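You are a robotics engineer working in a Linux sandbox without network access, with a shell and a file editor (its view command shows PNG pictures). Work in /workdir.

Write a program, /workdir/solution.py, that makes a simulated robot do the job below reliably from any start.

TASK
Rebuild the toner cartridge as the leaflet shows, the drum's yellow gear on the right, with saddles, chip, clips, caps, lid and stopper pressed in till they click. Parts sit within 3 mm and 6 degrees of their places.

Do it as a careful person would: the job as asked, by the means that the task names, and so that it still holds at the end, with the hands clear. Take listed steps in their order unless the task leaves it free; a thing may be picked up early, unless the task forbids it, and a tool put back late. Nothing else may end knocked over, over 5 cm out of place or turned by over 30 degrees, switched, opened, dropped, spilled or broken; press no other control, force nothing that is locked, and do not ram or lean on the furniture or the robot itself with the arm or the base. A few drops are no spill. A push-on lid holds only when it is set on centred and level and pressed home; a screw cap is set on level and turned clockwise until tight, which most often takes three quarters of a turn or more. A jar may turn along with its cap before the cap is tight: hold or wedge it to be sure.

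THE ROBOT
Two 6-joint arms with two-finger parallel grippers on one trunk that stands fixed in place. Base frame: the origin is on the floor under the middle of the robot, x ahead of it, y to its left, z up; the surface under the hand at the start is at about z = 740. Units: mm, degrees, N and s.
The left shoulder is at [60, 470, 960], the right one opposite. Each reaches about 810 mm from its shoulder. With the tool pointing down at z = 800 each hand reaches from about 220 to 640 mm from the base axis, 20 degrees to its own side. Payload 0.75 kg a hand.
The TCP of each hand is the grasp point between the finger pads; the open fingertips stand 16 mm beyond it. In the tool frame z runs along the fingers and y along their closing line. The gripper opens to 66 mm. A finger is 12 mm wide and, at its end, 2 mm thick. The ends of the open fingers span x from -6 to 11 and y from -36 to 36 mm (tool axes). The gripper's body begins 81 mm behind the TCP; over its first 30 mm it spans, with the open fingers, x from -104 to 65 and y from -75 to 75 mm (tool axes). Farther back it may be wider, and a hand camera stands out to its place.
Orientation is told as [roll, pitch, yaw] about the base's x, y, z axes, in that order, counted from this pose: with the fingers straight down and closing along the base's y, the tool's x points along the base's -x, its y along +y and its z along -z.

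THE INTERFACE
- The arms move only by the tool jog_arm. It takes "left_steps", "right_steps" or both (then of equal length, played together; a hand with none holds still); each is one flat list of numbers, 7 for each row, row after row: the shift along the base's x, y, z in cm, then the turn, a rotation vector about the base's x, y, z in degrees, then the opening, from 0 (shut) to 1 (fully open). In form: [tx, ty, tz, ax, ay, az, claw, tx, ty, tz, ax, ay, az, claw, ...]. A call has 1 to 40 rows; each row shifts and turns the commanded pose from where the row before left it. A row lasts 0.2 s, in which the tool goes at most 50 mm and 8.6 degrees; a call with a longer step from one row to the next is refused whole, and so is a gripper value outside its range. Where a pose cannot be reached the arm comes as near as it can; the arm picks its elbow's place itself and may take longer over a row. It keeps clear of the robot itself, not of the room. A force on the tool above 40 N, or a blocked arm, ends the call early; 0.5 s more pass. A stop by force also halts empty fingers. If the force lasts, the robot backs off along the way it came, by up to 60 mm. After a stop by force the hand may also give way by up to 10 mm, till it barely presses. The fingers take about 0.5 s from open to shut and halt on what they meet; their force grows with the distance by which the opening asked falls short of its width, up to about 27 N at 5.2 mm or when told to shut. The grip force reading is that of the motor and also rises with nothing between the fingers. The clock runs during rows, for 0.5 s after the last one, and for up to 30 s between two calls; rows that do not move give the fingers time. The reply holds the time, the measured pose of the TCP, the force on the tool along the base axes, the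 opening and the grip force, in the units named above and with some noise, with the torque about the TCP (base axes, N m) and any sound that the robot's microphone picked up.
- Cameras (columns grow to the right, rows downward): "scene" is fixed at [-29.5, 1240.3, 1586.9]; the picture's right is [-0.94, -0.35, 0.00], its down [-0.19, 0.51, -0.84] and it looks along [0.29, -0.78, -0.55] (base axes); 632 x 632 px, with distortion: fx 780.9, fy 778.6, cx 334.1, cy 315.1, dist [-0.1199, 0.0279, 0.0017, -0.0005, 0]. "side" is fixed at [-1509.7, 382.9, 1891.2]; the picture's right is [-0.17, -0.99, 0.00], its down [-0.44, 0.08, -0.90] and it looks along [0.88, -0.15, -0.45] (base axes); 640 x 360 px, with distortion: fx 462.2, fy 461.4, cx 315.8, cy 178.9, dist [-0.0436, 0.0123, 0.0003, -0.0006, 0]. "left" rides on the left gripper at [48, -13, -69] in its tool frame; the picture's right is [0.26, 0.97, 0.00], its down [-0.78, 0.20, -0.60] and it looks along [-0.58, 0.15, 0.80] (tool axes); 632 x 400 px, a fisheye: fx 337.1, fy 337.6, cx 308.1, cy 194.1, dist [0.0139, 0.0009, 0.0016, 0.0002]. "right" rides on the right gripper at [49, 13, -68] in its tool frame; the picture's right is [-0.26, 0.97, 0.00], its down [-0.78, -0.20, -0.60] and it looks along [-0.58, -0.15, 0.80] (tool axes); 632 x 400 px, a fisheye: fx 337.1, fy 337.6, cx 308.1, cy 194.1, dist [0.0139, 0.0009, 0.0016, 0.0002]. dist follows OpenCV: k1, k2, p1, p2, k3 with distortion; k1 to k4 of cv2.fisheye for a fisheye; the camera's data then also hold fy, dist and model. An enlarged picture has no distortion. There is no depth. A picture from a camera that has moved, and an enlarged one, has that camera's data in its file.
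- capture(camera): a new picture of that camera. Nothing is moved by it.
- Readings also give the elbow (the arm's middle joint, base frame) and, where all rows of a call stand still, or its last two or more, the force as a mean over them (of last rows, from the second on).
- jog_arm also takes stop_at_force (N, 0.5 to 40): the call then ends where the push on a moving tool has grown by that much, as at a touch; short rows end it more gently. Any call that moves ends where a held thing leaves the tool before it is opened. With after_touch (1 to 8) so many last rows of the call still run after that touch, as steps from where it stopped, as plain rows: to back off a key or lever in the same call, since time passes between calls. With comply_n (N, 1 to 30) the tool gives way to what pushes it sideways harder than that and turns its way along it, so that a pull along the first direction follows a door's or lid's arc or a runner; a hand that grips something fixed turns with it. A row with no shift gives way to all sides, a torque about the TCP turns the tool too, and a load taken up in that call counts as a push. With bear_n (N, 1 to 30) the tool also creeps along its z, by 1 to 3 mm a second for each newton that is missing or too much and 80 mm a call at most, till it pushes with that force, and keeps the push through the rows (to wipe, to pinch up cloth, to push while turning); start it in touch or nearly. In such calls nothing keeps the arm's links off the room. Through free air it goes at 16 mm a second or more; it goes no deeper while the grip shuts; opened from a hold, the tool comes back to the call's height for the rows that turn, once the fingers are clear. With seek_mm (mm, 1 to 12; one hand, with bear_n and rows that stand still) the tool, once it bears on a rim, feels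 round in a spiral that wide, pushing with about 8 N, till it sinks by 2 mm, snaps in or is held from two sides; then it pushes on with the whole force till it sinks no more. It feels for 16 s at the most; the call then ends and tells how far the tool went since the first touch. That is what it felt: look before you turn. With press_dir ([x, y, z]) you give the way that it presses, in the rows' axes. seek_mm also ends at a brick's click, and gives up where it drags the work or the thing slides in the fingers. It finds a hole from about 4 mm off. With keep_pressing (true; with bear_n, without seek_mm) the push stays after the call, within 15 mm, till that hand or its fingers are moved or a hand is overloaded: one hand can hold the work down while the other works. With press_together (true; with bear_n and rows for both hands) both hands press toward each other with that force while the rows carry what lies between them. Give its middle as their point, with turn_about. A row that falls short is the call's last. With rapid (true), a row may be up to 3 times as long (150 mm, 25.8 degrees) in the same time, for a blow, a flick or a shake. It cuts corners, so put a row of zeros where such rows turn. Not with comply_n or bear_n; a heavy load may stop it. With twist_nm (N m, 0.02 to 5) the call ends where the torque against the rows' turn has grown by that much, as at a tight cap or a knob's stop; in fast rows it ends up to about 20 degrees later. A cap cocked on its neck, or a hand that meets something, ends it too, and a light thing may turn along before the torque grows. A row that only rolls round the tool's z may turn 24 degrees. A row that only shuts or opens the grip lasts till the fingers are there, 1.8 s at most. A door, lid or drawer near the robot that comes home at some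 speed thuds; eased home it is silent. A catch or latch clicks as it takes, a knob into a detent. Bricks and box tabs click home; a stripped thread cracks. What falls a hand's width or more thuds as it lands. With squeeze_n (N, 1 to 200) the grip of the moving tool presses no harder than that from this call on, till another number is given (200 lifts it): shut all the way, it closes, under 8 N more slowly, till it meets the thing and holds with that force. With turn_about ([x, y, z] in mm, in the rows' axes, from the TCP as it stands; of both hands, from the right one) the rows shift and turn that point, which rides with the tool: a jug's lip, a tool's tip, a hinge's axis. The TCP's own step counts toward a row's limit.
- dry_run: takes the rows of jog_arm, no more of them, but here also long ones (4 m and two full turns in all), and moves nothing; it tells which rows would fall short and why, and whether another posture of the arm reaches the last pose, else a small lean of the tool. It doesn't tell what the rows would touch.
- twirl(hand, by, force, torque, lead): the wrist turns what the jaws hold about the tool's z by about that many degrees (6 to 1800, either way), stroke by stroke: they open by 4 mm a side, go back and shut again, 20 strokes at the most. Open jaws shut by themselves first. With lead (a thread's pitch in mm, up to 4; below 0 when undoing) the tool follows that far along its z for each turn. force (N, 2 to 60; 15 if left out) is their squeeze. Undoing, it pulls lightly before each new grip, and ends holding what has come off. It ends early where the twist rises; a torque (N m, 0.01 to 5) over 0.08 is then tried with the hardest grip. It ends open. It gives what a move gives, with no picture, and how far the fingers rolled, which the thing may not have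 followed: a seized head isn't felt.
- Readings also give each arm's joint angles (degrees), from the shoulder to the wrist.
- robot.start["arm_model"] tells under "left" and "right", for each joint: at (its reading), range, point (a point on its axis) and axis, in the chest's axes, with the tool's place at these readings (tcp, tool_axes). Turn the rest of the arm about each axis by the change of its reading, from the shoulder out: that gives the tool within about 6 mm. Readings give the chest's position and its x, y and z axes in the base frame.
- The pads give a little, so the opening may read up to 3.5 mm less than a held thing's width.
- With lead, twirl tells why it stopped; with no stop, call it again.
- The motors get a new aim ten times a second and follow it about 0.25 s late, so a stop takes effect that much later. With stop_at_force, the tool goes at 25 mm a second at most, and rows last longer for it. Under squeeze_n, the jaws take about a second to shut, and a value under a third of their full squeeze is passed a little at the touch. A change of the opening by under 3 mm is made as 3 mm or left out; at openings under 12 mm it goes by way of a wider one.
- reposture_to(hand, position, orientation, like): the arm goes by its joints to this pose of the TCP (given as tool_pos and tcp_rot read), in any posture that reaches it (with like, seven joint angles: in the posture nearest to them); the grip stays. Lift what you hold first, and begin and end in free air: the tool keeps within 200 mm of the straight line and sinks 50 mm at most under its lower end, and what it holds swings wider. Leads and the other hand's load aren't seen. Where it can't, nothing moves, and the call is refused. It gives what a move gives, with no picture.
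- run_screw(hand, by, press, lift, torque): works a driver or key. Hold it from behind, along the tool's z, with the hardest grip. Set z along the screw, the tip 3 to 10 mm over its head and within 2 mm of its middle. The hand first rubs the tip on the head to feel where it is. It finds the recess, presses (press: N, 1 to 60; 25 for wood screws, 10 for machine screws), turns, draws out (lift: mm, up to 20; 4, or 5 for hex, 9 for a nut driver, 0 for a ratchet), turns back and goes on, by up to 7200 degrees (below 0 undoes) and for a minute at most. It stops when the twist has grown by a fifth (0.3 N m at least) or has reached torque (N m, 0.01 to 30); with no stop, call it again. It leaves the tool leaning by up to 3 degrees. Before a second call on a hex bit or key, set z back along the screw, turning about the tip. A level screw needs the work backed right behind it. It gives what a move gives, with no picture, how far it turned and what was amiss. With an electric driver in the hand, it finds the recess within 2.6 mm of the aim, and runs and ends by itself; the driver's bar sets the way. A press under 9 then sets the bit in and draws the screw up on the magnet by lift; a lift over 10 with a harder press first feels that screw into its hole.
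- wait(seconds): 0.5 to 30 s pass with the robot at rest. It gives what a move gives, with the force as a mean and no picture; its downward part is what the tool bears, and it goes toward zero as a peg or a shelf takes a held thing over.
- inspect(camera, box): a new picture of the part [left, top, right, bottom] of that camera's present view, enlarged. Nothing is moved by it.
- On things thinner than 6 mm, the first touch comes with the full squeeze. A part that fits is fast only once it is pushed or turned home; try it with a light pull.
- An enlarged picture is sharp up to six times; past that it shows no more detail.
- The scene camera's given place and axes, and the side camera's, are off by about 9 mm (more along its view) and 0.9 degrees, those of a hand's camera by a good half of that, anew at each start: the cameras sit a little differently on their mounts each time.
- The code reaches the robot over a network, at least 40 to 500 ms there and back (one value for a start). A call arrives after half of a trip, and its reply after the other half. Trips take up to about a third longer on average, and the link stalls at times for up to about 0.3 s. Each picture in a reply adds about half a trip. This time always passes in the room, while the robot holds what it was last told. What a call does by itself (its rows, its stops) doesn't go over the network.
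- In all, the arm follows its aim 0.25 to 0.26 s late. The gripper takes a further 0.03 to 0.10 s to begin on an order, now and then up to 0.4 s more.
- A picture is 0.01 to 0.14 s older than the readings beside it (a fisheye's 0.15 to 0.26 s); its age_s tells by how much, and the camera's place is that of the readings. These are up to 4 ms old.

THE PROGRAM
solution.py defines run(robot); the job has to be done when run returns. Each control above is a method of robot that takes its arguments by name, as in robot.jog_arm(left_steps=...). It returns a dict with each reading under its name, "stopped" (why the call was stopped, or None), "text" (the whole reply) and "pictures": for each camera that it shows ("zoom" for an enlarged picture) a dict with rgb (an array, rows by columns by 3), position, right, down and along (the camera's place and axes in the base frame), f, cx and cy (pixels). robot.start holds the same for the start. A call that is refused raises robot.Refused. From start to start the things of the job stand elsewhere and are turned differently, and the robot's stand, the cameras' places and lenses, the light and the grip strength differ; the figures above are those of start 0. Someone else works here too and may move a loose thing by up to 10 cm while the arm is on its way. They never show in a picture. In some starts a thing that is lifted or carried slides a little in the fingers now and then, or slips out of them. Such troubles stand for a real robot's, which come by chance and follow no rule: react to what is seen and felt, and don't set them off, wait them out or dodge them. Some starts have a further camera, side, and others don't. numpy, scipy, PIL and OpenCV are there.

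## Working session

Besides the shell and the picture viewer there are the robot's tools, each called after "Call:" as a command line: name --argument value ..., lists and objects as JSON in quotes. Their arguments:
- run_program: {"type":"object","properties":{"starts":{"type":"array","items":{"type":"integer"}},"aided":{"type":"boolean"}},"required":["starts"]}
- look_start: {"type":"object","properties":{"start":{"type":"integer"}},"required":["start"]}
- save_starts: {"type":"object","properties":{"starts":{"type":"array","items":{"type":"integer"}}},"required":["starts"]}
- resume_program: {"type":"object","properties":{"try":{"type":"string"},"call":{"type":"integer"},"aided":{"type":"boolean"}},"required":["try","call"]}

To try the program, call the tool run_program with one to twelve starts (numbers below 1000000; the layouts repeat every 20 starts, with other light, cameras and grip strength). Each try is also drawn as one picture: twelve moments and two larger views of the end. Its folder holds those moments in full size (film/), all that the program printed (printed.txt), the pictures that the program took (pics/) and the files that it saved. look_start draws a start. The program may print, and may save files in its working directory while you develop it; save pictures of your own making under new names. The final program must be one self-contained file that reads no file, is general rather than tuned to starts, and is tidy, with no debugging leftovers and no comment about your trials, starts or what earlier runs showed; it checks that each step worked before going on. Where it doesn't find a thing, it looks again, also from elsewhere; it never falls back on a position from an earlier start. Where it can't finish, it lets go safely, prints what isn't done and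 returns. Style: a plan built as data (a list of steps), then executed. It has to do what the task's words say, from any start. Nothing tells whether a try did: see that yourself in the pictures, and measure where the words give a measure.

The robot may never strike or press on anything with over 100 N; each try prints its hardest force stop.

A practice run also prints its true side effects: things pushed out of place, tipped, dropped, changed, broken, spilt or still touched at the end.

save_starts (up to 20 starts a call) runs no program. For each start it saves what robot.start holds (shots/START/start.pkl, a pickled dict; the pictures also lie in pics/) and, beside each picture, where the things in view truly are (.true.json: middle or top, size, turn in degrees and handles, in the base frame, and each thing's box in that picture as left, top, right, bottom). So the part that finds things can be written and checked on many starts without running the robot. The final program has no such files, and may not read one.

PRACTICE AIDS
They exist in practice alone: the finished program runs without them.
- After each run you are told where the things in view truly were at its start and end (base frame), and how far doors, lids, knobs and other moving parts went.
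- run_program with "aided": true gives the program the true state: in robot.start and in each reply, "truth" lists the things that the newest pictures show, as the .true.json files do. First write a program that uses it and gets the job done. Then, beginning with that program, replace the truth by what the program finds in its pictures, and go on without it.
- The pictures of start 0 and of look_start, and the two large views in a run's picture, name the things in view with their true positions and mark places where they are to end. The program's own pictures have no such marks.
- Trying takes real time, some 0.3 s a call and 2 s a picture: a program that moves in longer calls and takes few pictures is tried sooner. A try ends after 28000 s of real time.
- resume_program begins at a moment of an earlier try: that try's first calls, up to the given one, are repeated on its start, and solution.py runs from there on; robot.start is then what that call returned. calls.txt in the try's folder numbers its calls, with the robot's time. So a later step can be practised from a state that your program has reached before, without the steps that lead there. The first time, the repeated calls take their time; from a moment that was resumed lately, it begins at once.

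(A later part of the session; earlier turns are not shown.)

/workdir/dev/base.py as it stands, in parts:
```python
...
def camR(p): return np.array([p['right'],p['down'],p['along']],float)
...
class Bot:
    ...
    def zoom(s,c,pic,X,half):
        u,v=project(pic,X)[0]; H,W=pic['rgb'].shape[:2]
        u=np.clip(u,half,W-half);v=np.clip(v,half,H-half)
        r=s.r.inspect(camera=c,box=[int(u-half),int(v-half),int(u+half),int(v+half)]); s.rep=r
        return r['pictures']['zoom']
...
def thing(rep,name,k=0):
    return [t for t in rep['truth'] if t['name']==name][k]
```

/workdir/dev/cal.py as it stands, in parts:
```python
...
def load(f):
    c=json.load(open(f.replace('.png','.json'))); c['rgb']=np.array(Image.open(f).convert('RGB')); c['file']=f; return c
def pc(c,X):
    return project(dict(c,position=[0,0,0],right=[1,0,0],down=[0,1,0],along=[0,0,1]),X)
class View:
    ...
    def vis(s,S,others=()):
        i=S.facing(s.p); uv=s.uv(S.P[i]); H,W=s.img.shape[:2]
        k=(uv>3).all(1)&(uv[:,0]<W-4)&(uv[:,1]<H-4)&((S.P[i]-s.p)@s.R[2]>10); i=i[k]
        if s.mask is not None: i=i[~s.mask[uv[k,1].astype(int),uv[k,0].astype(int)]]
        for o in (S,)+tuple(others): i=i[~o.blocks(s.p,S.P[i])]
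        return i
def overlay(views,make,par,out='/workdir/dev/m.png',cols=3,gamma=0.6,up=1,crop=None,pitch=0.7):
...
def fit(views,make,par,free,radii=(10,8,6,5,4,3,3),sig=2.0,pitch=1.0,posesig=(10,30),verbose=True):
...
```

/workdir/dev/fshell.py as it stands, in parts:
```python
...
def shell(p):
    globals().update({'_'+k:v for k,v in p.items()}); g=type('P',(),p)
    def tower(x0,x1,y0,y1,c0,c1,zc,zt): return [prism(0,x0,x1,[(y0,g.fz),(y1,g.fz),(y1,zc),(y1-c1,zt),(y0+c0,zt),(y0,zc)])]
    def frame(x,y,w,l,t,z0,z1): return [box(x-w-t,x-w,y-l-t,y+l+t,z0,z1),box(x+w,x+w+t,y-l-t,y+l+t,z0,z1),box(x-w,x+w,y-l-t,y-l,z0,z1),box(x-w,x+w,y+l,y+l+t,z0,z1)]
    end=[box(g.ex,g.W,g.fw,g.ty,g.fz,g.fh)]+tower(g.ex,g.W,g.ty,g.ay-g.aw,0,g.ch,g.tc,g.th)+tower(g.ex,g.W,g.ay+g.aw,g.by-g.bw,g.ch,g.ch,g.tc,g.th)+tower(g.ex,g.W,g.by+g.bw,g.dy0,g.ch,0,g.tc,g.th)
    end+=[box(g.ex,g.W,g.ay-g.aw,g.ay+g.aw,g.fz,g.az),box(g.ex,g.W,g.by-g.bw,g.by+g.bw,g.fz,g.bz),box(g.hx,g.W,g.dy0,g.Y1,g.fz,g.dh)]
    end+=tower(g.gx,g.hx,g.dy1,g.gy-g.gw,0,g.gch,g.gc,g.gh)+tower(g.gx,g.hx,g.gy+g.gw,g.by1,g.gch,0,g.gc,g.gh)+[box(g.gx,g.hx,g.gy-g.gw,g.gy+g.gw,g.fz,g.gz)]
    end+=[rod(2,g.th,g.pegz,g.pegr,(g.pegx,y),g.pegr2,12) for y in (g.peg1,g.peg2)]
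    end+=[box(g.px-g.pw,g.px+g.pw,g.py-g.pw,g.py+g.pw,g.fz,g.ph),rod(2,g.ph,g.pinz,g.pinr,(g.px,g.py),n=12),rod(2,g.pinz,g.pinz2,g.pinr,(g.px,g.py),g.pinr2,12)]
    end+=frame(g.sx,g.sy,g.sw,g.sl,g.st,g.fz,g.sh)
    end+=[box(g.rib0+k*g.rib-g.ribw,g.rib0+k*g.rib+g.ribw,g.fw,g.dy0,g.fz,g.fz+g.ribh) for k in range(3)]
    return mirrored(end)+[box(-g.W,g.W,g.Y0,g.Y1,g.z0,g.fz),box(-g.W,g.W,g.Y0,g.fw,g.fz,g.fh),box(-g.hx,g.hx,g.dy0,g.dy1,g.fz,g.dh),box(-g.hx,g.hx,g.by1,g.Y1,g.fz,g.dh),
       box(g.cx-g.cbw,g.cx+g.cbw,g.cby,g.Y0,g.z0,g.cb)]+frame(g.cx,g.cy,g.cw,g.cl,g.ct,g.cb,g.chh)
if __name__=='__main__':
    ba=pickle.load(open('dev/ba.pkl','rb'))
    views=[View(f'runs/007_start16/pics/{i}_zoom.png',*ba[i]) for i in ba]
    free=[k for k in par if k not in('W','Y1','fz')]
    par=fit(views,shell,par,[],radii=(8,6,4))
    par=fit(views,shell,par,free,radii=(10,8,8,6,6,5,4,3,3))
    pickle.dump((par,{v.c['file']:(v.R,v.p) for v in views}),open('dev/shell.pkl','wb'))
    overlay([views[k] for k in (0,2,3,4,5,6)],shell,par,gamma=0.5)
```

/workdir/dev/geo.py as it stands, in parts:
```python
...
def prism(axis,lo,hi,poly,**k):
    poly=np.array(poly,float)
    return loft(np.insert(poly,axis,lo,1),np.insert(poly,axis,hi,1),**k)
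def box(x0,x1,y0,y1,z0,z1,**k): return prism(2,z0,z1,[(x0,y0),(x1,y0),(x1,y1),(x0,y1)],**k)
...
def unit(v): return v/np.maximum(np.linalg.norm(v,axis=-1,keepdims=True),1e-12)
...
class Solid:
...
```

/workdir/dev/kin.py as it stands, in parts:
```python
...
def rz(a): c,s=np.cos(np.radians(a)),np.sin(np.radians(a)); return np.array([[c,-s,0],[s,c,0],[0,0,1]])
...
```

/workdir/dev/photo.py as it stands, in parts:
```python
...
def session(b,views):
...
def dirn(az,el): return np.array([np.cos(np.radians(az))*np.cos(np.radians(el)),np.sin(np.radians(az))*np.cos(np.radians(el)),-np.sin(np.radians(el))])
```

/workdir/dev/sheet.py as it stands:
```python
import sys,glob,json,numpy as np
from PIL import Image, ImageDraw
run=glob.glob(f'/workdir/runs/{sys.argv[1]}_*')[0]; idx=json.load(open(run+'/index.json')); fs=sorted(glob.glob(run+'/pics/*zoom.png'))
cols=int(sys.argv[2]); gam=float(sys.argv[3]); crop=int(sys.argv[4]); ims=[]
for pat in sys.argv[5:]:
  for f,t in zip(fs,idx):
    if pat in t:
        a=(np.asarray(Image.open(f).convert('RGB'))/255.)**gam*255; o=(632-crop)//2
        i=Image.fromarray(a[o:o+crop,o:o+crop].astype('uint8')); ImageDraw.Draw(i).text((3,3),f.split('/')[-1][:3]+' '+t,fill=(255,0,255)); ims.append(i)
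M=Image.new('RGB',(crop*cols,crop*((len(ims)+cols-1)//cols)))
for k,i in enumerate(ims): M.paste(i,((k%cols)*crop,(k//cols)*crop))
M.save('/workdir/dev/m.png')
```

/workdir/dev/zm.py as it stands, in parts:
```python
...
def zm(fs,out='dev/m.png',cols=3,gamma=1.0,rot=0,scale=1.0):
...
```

View /workdir/dev/m.png

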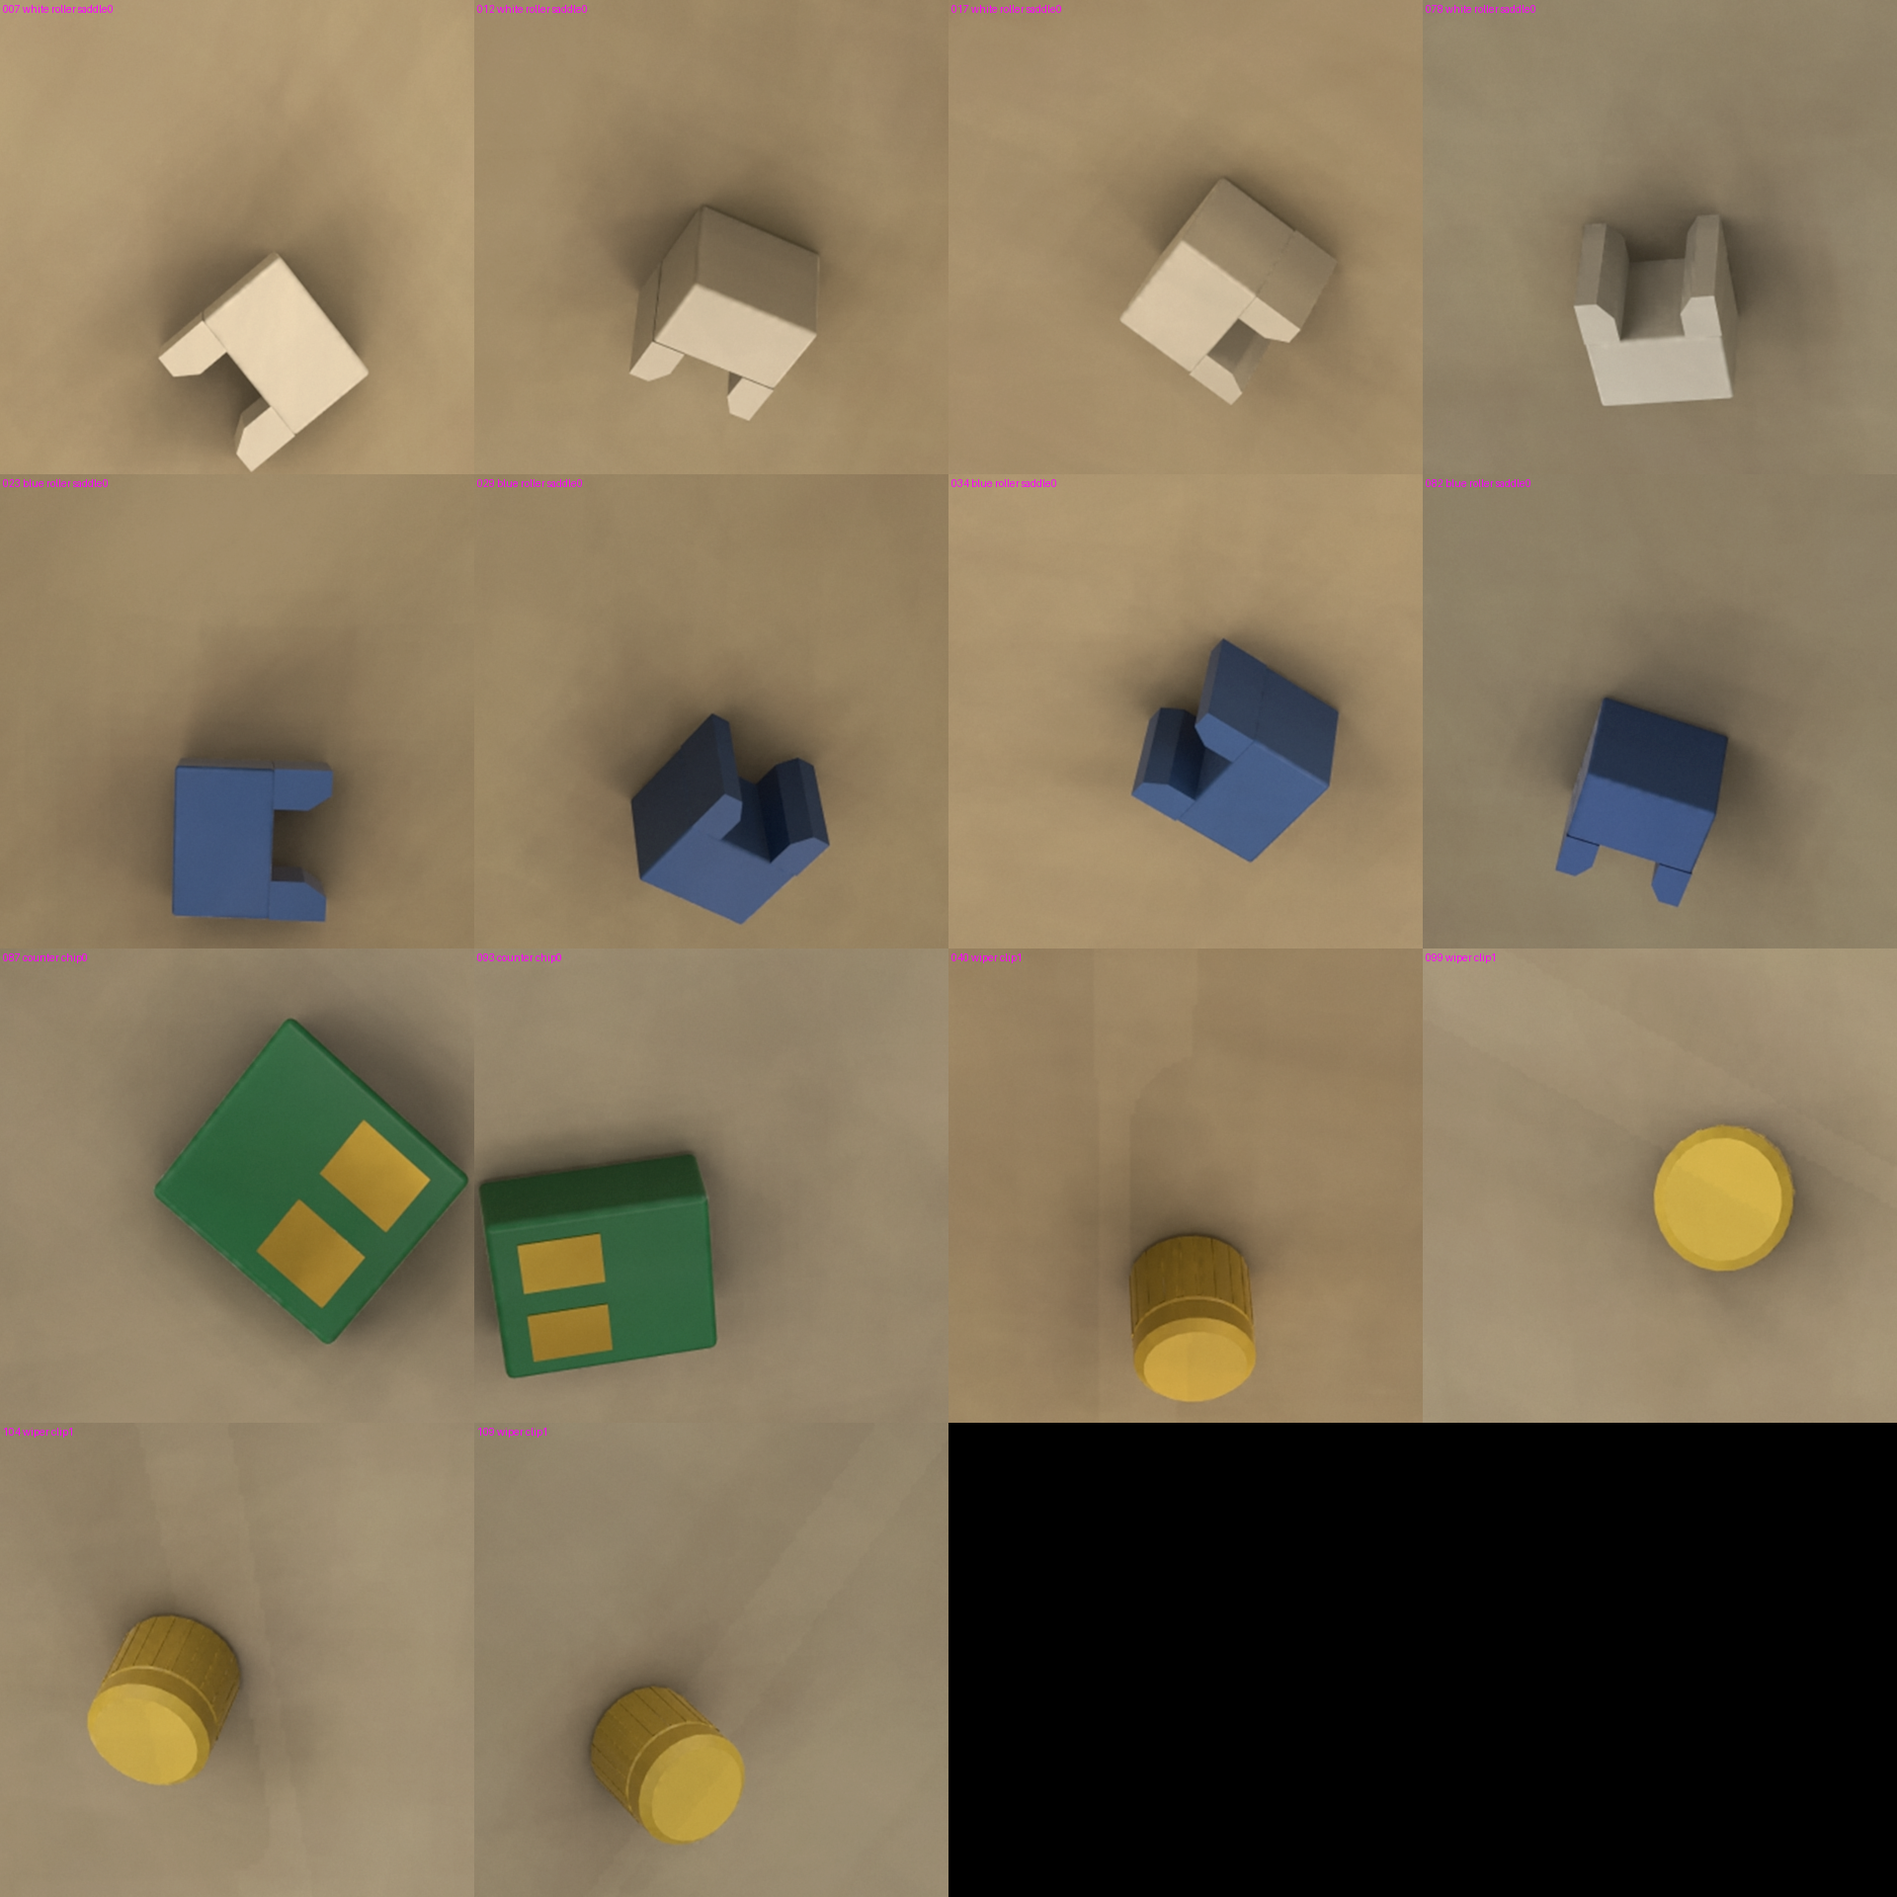

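```bash
cd /workdir; python3 dev/sheet.py 008 4 0.75 632 stopper 'cap0' 'cap1' ; python3 -c "
from PIL import Image
i=Image.open('dev/m.png'); i.resize((i.width*3//4,i.height*3//4),Image.LANCZOS).save('dev/m1.png')";  python3 dev/sheet.py 008 3 0.55 632 chippocket endL endR;python3 -c "
from PIL import Image
i=Image.open('dev/m.png'); i.resize((i.width*5//6,i.height*5//6),Image.LANCZOS).save('dev/m.png')"
```

```text
(no output)
```

View /workdir/dev/m1.png

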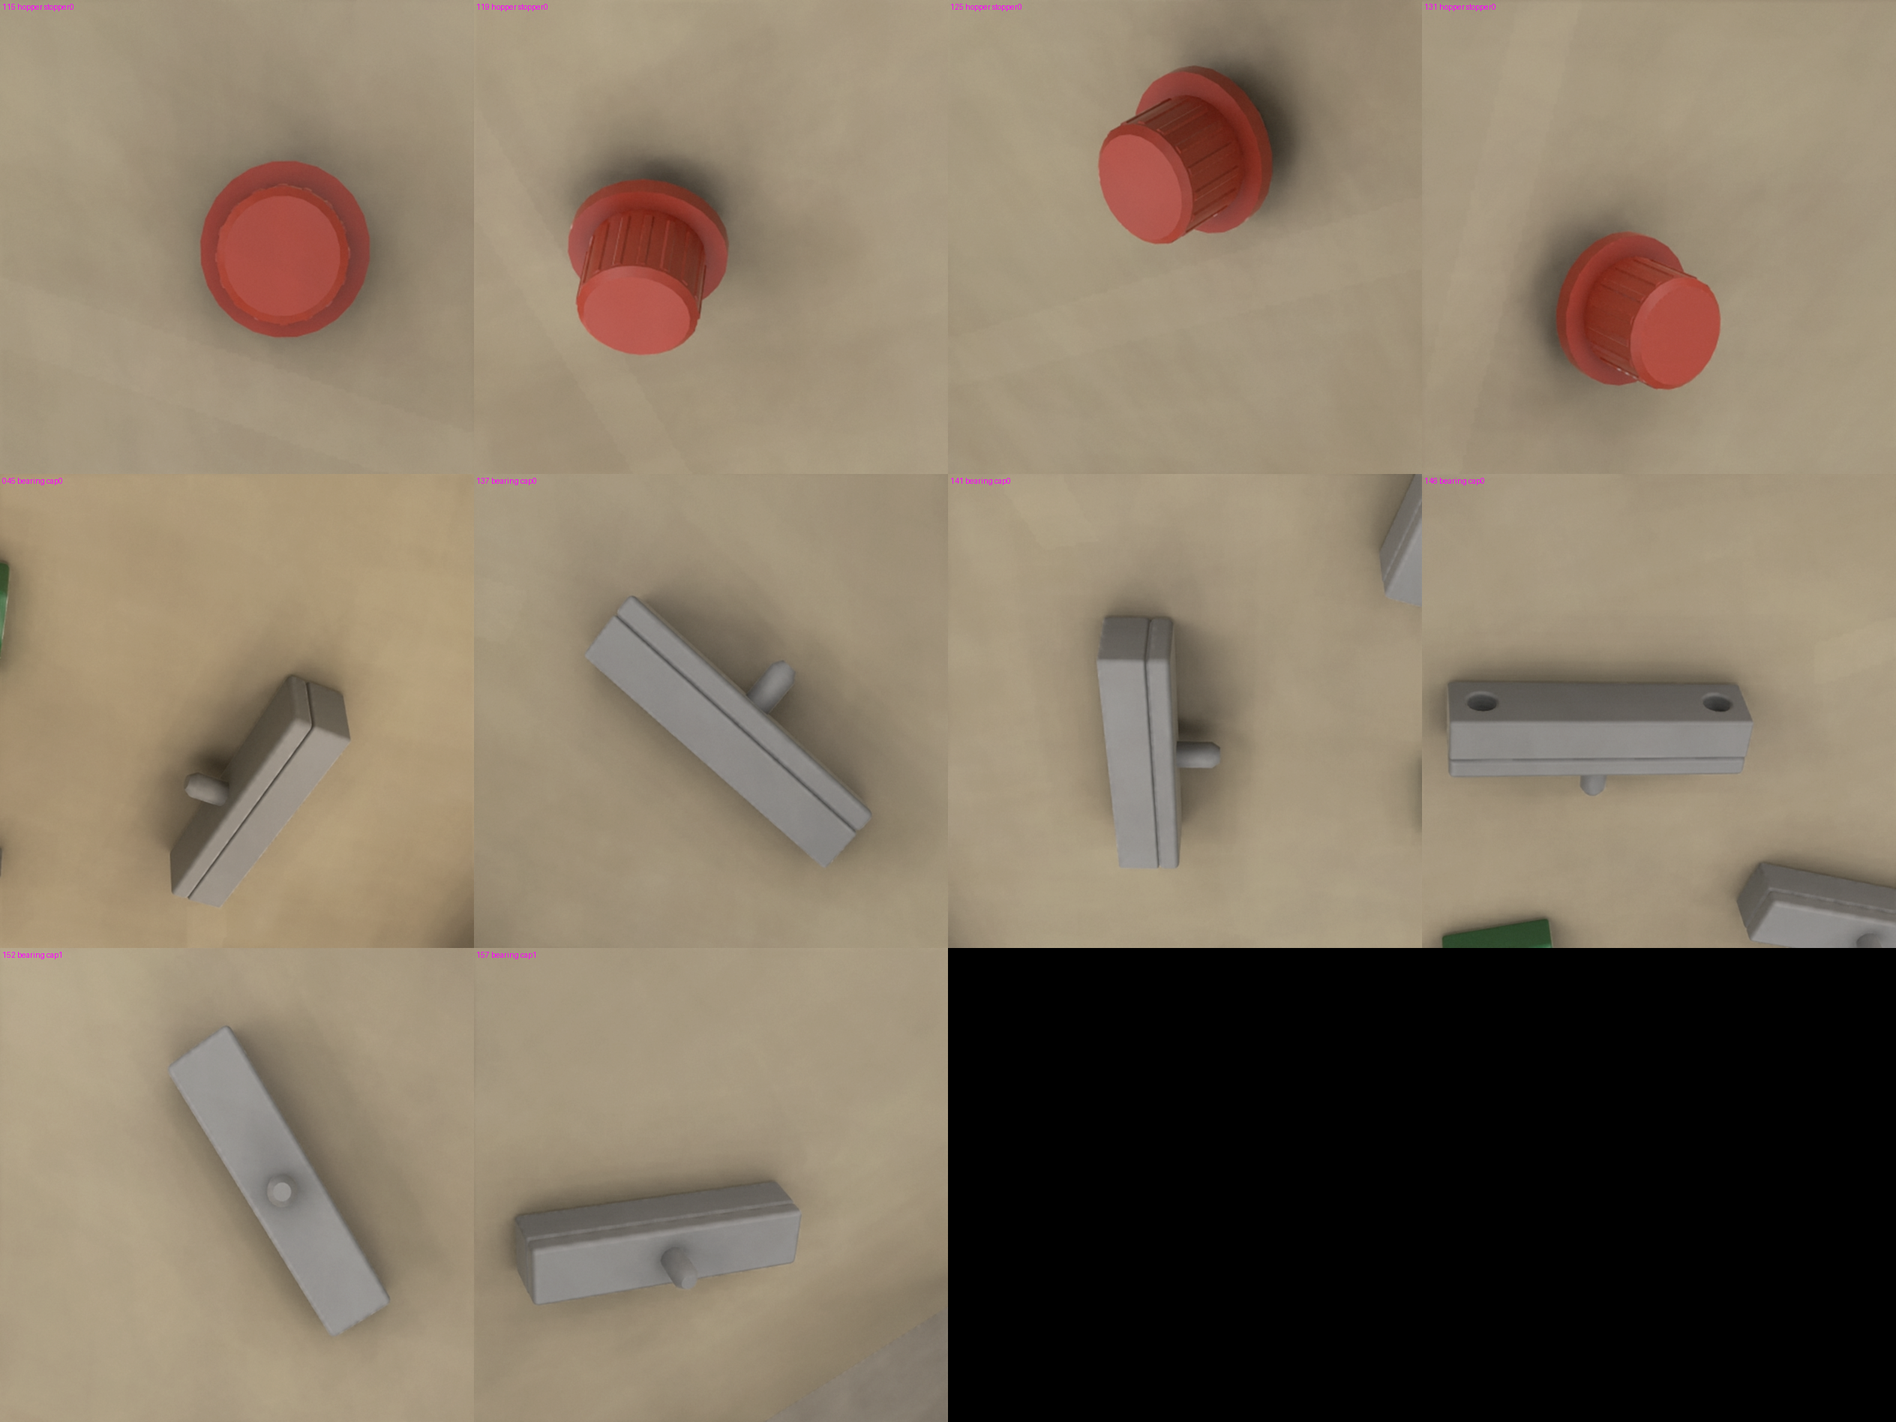

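View /workdir/dev/m.png

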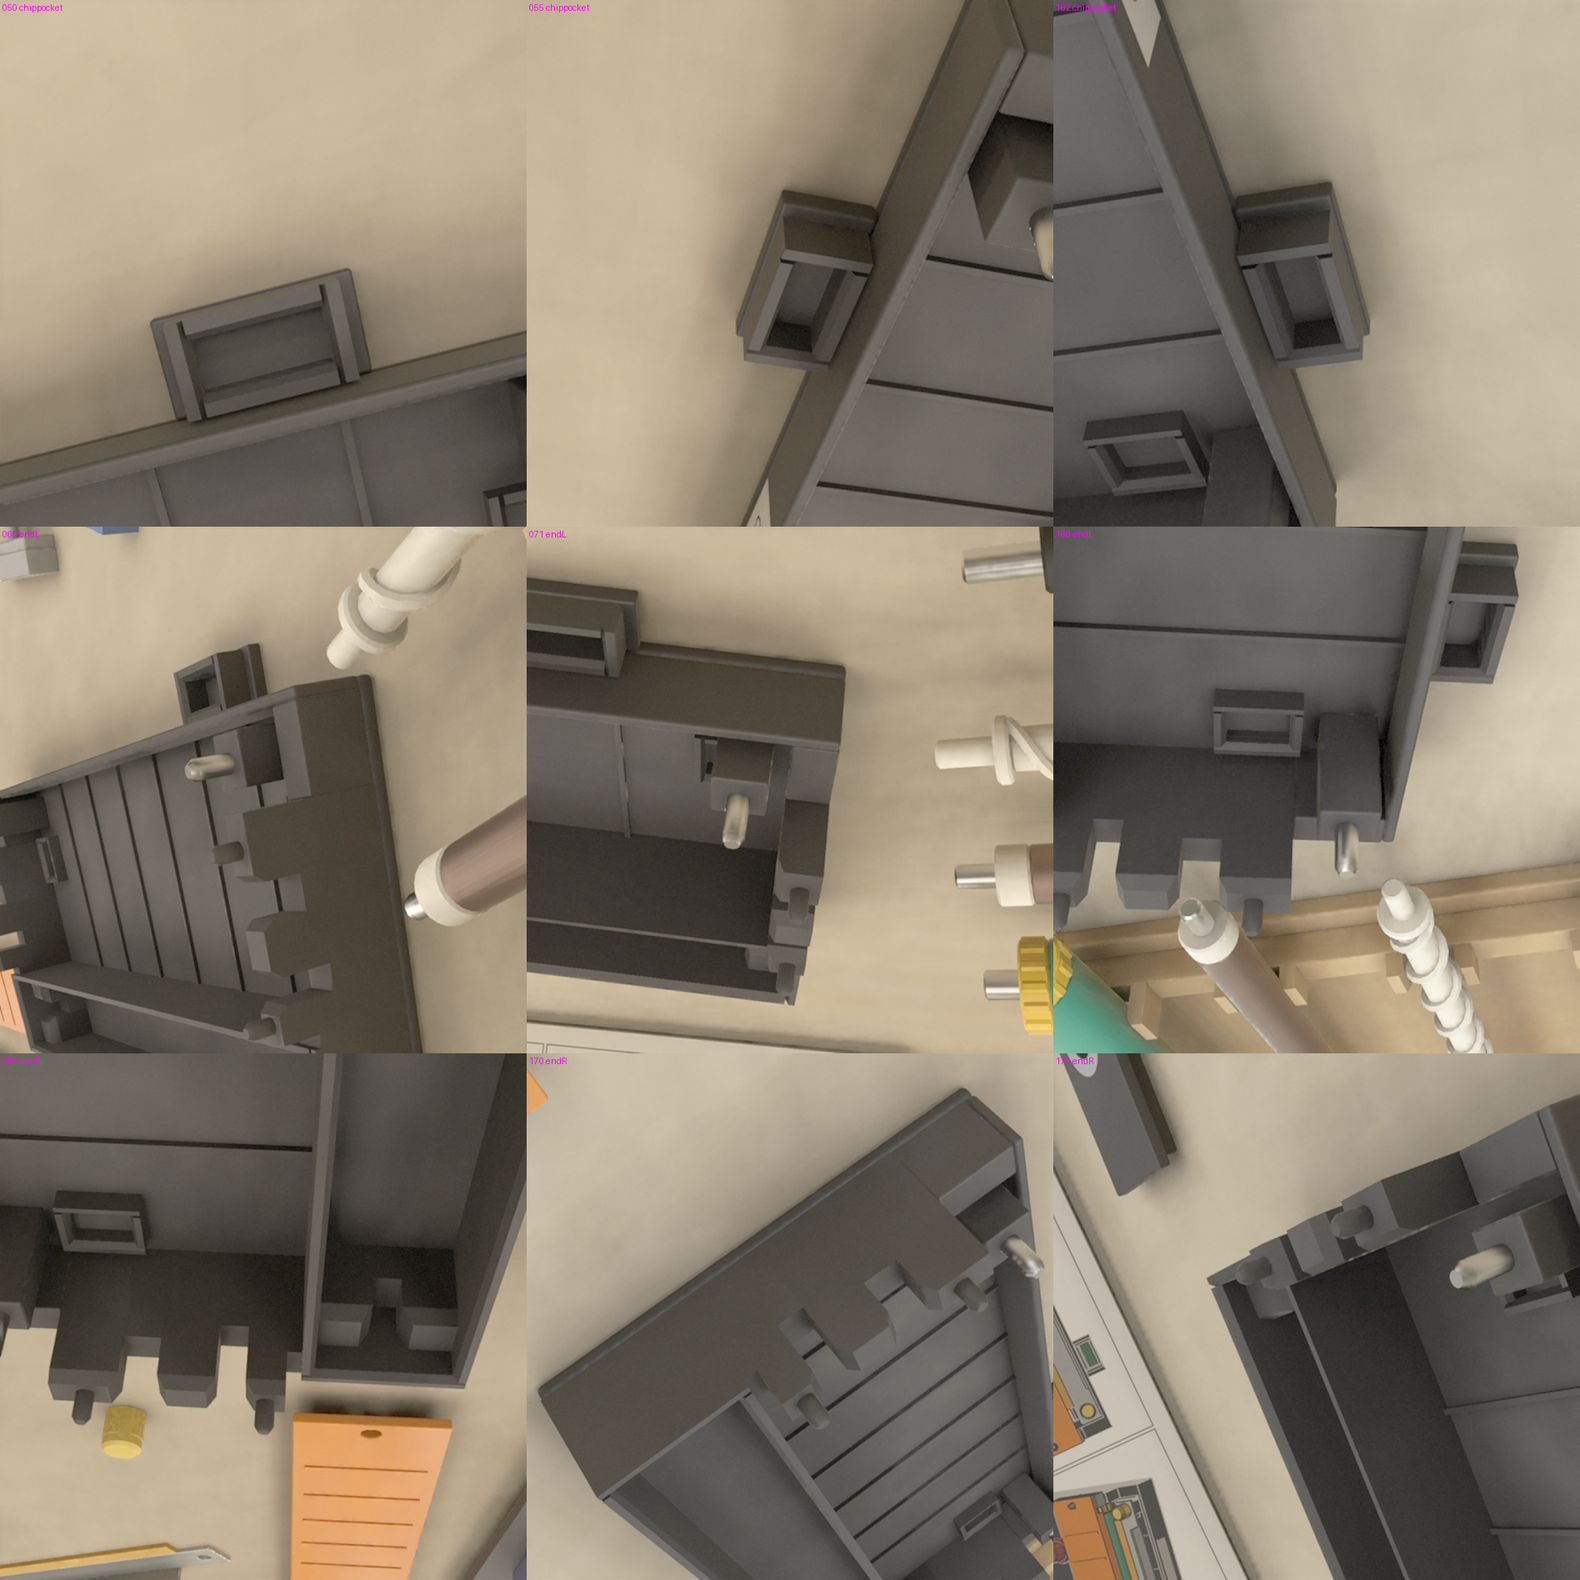

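```bash
cd /workdir; cat >> dev/geo.py <<'E'
def oriented(img,step):
    small=cv2.GaussianBlur(cv2.resize(img,None,fx=1/step,fy=1/step,interpolation=cv2.INTER_AREA),(0,0),0.6)
    gx,gy=cv2.Sobel(small,-1,1,0)/4,cv2.Sobel(small,-1,0,1)/4; maps=[]
    for a in np.arange(8)*np.pi/8:
        c,s=np.float32(np.cos(a)),np.float32(np.sin(a))
        g=np.maximum(np.linalg.norm(c*gx+s*gy,axis=2)-1.5*np.linalg.norm(c*gy-s*gx,axis=2),0)
        maps.append(cv2.GaussianBlur(cv2.dilate(g/(g+0.06),np.ones((3,3))),(0,0),1.0))
    return np.array(maps)
def slide(maps,step,uv,nrm,reach):
    r=int(np.ceil(reach/step)); M=np.pad(maps,((0,0),(r,r),(r,r)),constant_values=0.15)
    b=np.round(np.arctan2(nrm[:,1],nrm[:,0])/(np.pi/8)).astype(int)%8
    c=np.clip(np.round((uv+0.5)/step-0.5).astype(int),0,np.array(maps.shape[:0:-1])-1)
    return np.lib.stride_tricks.sliding_window_view(M,(2*r+1,2*r+1),(1,2))[b,c[:,1],c[:,0]].mean(0),r
E
cat >> dev/cal.py <<'E'
def coarse(v,S,reach=120,step=4,rolls=(-6,-3,0,3,6),scales=(0.94,1,1.06),centre=None):
    maps=oriented(v.img,step); i=v.vis(S); i=i[::max(1,len(i)//500)]; P=S.P[i]; ctr=P.mean(0); best=[]
    R0_,p0=v.R,v.p; ax=unit(ctr-p0)
    for ro in rolls:
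        for sc in scales:
            v.R=R0_@Rot.from_rotvec(ax*np.radians(ro)).as_matrix(); v.p=ctr+(p0-ctr)*sc
            uv=v.uv(P);t=unit(v.uv(P+0.05*S.T[i])-uv); m,r=slide(maps,step,uv,np.stack([-t[:,1],t[:,0]],1),reach)
            k=np.unravel_index(m.argmax(),m.shape); d=(np.array(k[::-1])-r)*step
            z=(ctr-v.p)@v.R[2]; best.append((m.max(),v.R,v.p-(v.R[0]*d[0]+v.R[1]*d[1])*z/v.c['f']))
    s,v.R,v.p=max(best,key=lambda b:b[0]); return s
def tagged(run,pat):
    run=glob.glob(f'/workdir/runs/{run}_*')[0]; idx=json.load(open(run+'/index.json')); fs=sorted(glob.glob(run+'/pics/*zoom.png'))
    return [f.replace('/workdir/','') for f,t in zip(fs,idx) if any(p in t for p in pat.split('|'))]
def mkview(f,Robj,tobj):
    c=json.load(open(f.replace('.png','.json')))
    return View(f,camR(c)@Robj,Robj.T@(np.array(c['position'])-tobj))
E
python3 - <<'E'
s=open('dev/fshell.py').read()
s=s.replace("""return [box(x-w-t,x-w,y-l-t,y+l+t,z0,z1),box(x+w,x+w+t,y-l-t,y+l+t,z0,z1),box(x-w,x+w,y-l-t,y-l,z0,z1),box(x-w,x+w,y+l,y+l+t,z0,z1)]""",
"""
        wall=lambda c,h,k:[(c+k*h,z0),(c+k*(h+t),z0),(c+k*(h+t),z1),(c+k*(h+g.fl),z1),(c+k*h,z1-g.fd)]
        return [prism(1,y-l-t,y+l+t,wall(x,w,k)) for k in(-1,1)]+[prism(0,x-w,x+w,wall(y,l,k)) for k in(-1,1)]""")
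s=s.replace("g.by+g.bw,g.dy0,g.ch,0,g.tc,g.th)","g.by+g.bw,g.ty1,g.ch,0,g.tc,g.th)+[box(g.ex,g.W,g.ty1,g.dy0,g.fz,g.lz)]")
s=s[:s.index("if __name__")]+'''if __name__=='__main__':
    p0,vp=pickle.load(open('dev/shell.pkl','rb')); par.update(p0)
    if 'fl' not in p0: par.update(fl=1.2,fd=2,ty1=16,lz=30,ribw=0.7,dy0=19.5,Y1=57.6,sw=6.5,sl=7.5,st=2.4,cw=10.5,cl=4.5,ct=2.8,cb=3,pinr=2.4,pinr2=1.5,pinz=38.5,pinz2=41,gz=13,gc=21,z0=0.5)
    views=[View(f,*vp[f]) for f in vp]; S=Solid(shell(par))
    for f in tagged('008','chippocket|endL|endR'):
        if f not in vp:
            v=mkview(f,rz(-91),np.array([452,20,740.])+rz(-91)@[0,9.5,0]); print(f,coarse(v,S)); views.append(v)
    free=[k for k in par if k not in('W','z0')]
    par=fit(views,shell,par,[],radii=(10,8,6,4))
    par=fit(views,shell,par,free,radii=(8,6,6,5,4,3,3))
    pickle.dump((par,{v.c['file']:(v.R,v.p) for v in views}),open('dev/shell.pkl','wb'))
    overlay([views[k] for k in (9,10,12,14,15,16)],shell,par,gamma=0.5,up=0.85)
'''
open('dev/fshell.py','w').write(s)
E
export OMP_NUM_THREADS=1 OPENBLAS_NUM_THREADS=1; time python3 dev/fshell.py
cat > dev/t1.py <<'E'
def run(robot):
    b=Bot(robot); V=[]
    T=lambda n,k=0:thing(robot.start,n,k)
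    for n in ('charge roller','toner auger','developer roller','imaging drum','drum wiper','drum cover','hopper lid'):
        t=T(n); C=np.array(t['centre']); S=rz(t['yaw']); L=t['size'][0]/2; flat=t['size'][1]>25
        V.append((n+' all',C,dirn(0,75),330,150))
        for e in(-1,1):
            X=C+S@[e*(L-20),0,0]
            V.append((n+' end',X,dirn(0,85),190,70))
            if flat:
                V.append((n+' end',X,dirn(t['yaw']+90*e,35),230,70))
                V.append((n+' end',X,dirn(t['yaw']+90+90*e+20,25),260,60))
        if flat:
            for e in(-1,1): V.append((n+' side',C,dirn(t['yaw']+90*e,25),300,150))
    session(b,V)
E
cat dev/base.py dev/kin.py dev/photo.py dev/t1.py > solution.py
```

```text
runs/008_start16/pics/050_zoom.png 0.5364464
runs/008_start16/pics/055_zoom.png 0.61195785
runs/008_start16/pics/060_zoom.png 0.5653007
runs/008_start16/pics/065_zoom.png 0.6263157
runs/008_start16/pics/071_zoom.png 0.5802076
runs/008_start16/pics/162_zoom.png 0.5773809
runs/008_start16/pics/166_zoom.png 0.57367
runs/008_start16/pics/170_zoom.png 0.4738368
runs/008_start16/pics/175_zoom.png 0.573847
median res 0.86 inl 0.5

median res 0.28 inl 0.73
Y0=-60.79(±0.5), Y1=58.28(±0.5), fz=3.95, fw=-58.13(±0.5), fh=21.67, ex=121.95, ty=-36.95(±0.5), th=40.03, tc=36.93, ch=1.97, ay=-16.89(±0.5), aw=4.41, az=27.95, by=4.16(±0.5), bw=3.40, bz=23.92, ty1=16.69(±0.5), dy0=20.13(±0.5), dy1=22.05(±0.5), dh=31.95, hx=128.90, by1=55.24(±0.5), pegx=127.54, peg1=-28.89(±0.5), peg2=12.22(±0.5), pegr=2.27, pegr2=1.38, pegz=47.04, gx=117.40, gy=39.24(±0.5), gw=3.38, gz=12.82(±0.3), gh=23.97, gc=20.06(±0.3), gch=2.46, px=112.04, py=-48.50(±0.5), pw=6.17, ph=29.68, pinr=2.08, pinz=39.36, pinz2=41.11, pinr2=1.87, sx=107.94, sy=-27.94(±0.5), sw=6.27, sl=7.27, st=2.60, sh=8.98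, cx=-69.84, cy=-69.05(±0.5), cw=10.31, cl=4.28, ct=3.07, chh=11.92, cb=3.77, cbw=16.07, cby=-77.11(±0.5), ribh=0.99, ribw=0.00, rib0=16.10, rib=32.17, fl=0.98, fd=1.62, lz=29.94
real	0m19.693s
user	0m16.908s
sys	0m2.191s
```

View /workdir/dev/m.png

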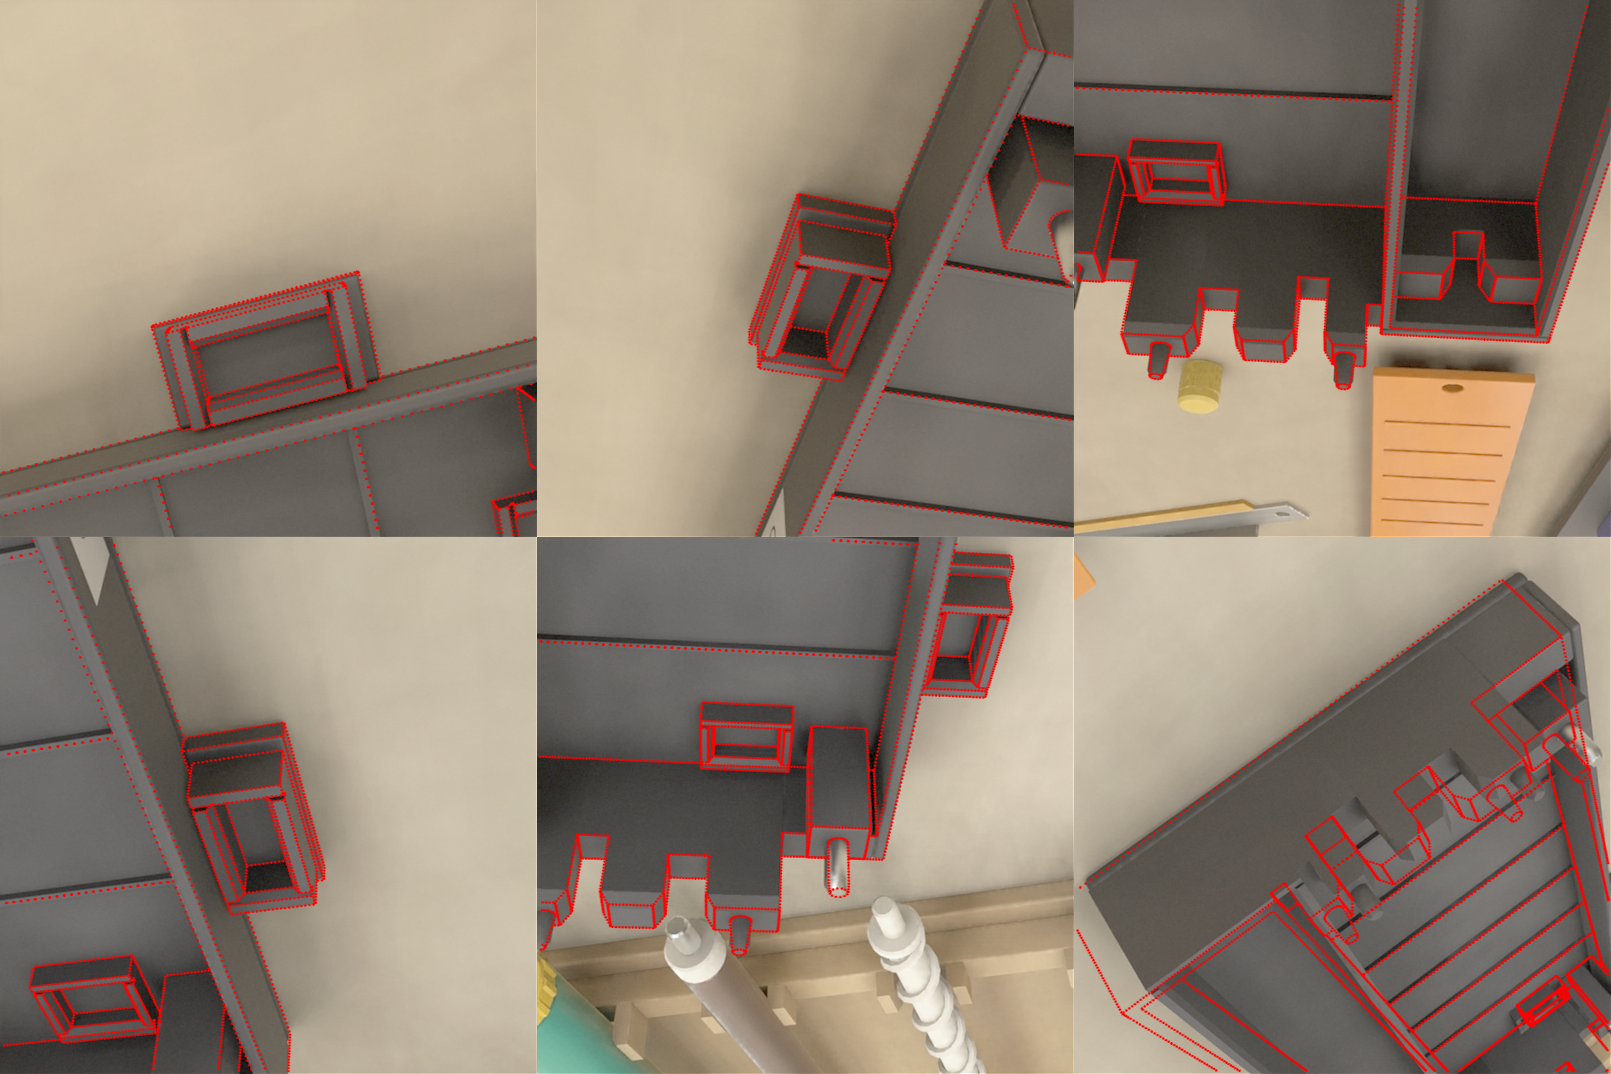

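Call:
run_program --starts '[16]' --aided true

```text
start 16: the program ran to its end; ended at 221 s after 123 calls; force stops 0; side effects: none; picture: runs/009_start16/film.png
truly, at the start (base frame, mm): cartridge shell middle [452.0, 20.0, 763.0], turned -91.0 degrees; charge roller middle [311.0, 276.0, 762.0], turned -71.0 degrees; toner auger middle [360.0, 292.0, 763.0], turned -71.0 degrees; developer roller middle [409.0, 309.0, 763.0], turned -71.0 degrees; imaging drum middle [459.0, 326.0, 768.0], turned -71.0 degrees; drum wiper middle [341.0, -397.0, 746.0], turned 29.0 degrees; drum cover middle [503.0, -320.0, 745.0], turned -90.0 degrees; white roller saddle middle [307.0, 114.0, 746.0], turned 85.0 degrees; wiper clip middle [423.0, -208.0, 746.0], turned 97.0 degrees; bearing cap middle [318.0, -42.0, 746.0], turned 168.0 degrees; blue roller saddle middle [332.0, 46.0, 746.0], turned -117.0 degrees; wiper clip middle [345.0, -162.0, 746.0], turned 109.0 degrees; bearing cap middle [258.0, -93.0, 750.0], turned -28.0 degrees; counter chip middle [262.0, -16.0, 744.0], turned 178.0 degrees; hopper lid middle [574.0, -284.0, 750.0], turned 87.0 degrees; hopper stopper middle [335.0, -242.0, 750.0], turned -112.0 degrees
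truly, at the end (base frame, mm): cartridge shell middle [452.0, 20.0, 763.0], turned -91.0 degrees; charge roller middle [311.0, 276.0, 762.0], turned -71.0 degrees; toner auger middle [360.0, 292.0, 763.0], turned -71.0 degrees; developer roller middle [409.0, 309.0, 763.0], turned -71.0 degrees; imaging drum middle [459.0, 326.0, 768.0], turned -71.0 degrees; drum wiper middle [341.0, -397.0, 746.0], turned 29.0 degrees; drum cover middle [503.0, -320.0, 745.0], turned -90.0 degrees; white roller saddle middle [307.0, 114.0, 746.0], turned 85.0 degrees; bearing cap middle [318.0, -42.0, 746.0], turned 168.0 degrees; blue roller saddle middle [332.0, 46.0, 746.0], turned -117.0 degrees; bearing cap middle [258.0, -93.0, 750.0], turned -28.0 degrees; counter chip middle [262.0, -16.0, 744.0], turned 178.0 degrees; hopper lid middle [574.0, -284.0, 750.0], turned 87.0 degrees; hopper stopper middle [335.0, -242.0, 750.0], turned -112.0 degrees; roller rest middle [386.0, 301.0, 754.0], turned -71.0 degrees
no drum wiper end [ 0.4 -0.7 -0.6]
no drum wiper end [ 0.6  0.7 -0.4]
no drum wiper end [-0.6 -0.7 -0.4]
no drum wiper side [ 0.4 -0.8 -0.4]
no drum cover end [-0.8 -0.  -0.6]
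no drum cover end [-0.3  0.9 -0.4]
no drum cover side [-0.9 -0.  -0.4]
no hopper lid end [-0.3  0.9 -0.4]
no hopper lid end [-0.8  0.  -0.6]
no hopper lid side [-0.9  0.  -0.4]
```

```bash
cd /workdir
python3 dev/sheet.py 009 4 0.9 632 charge auger developer 'imaging' ; python3 -c "
from PIL import Image
i=Image.open('dev/m.png'); i.resize((i.width*2//3,i.height*2//3),Image.LANCZOS).save('dev/m1.png')";  python3 dev/sheet.py 009 5 0.8 632 wiper cover lid;python3 -c "
from PIL import Image
i=Image.open('dev/m.png'); i.resize((i.width*5//8,i.height*5//8),Image.LANCZOS).save('dev/m.png')"
```

```text
(no output)
```

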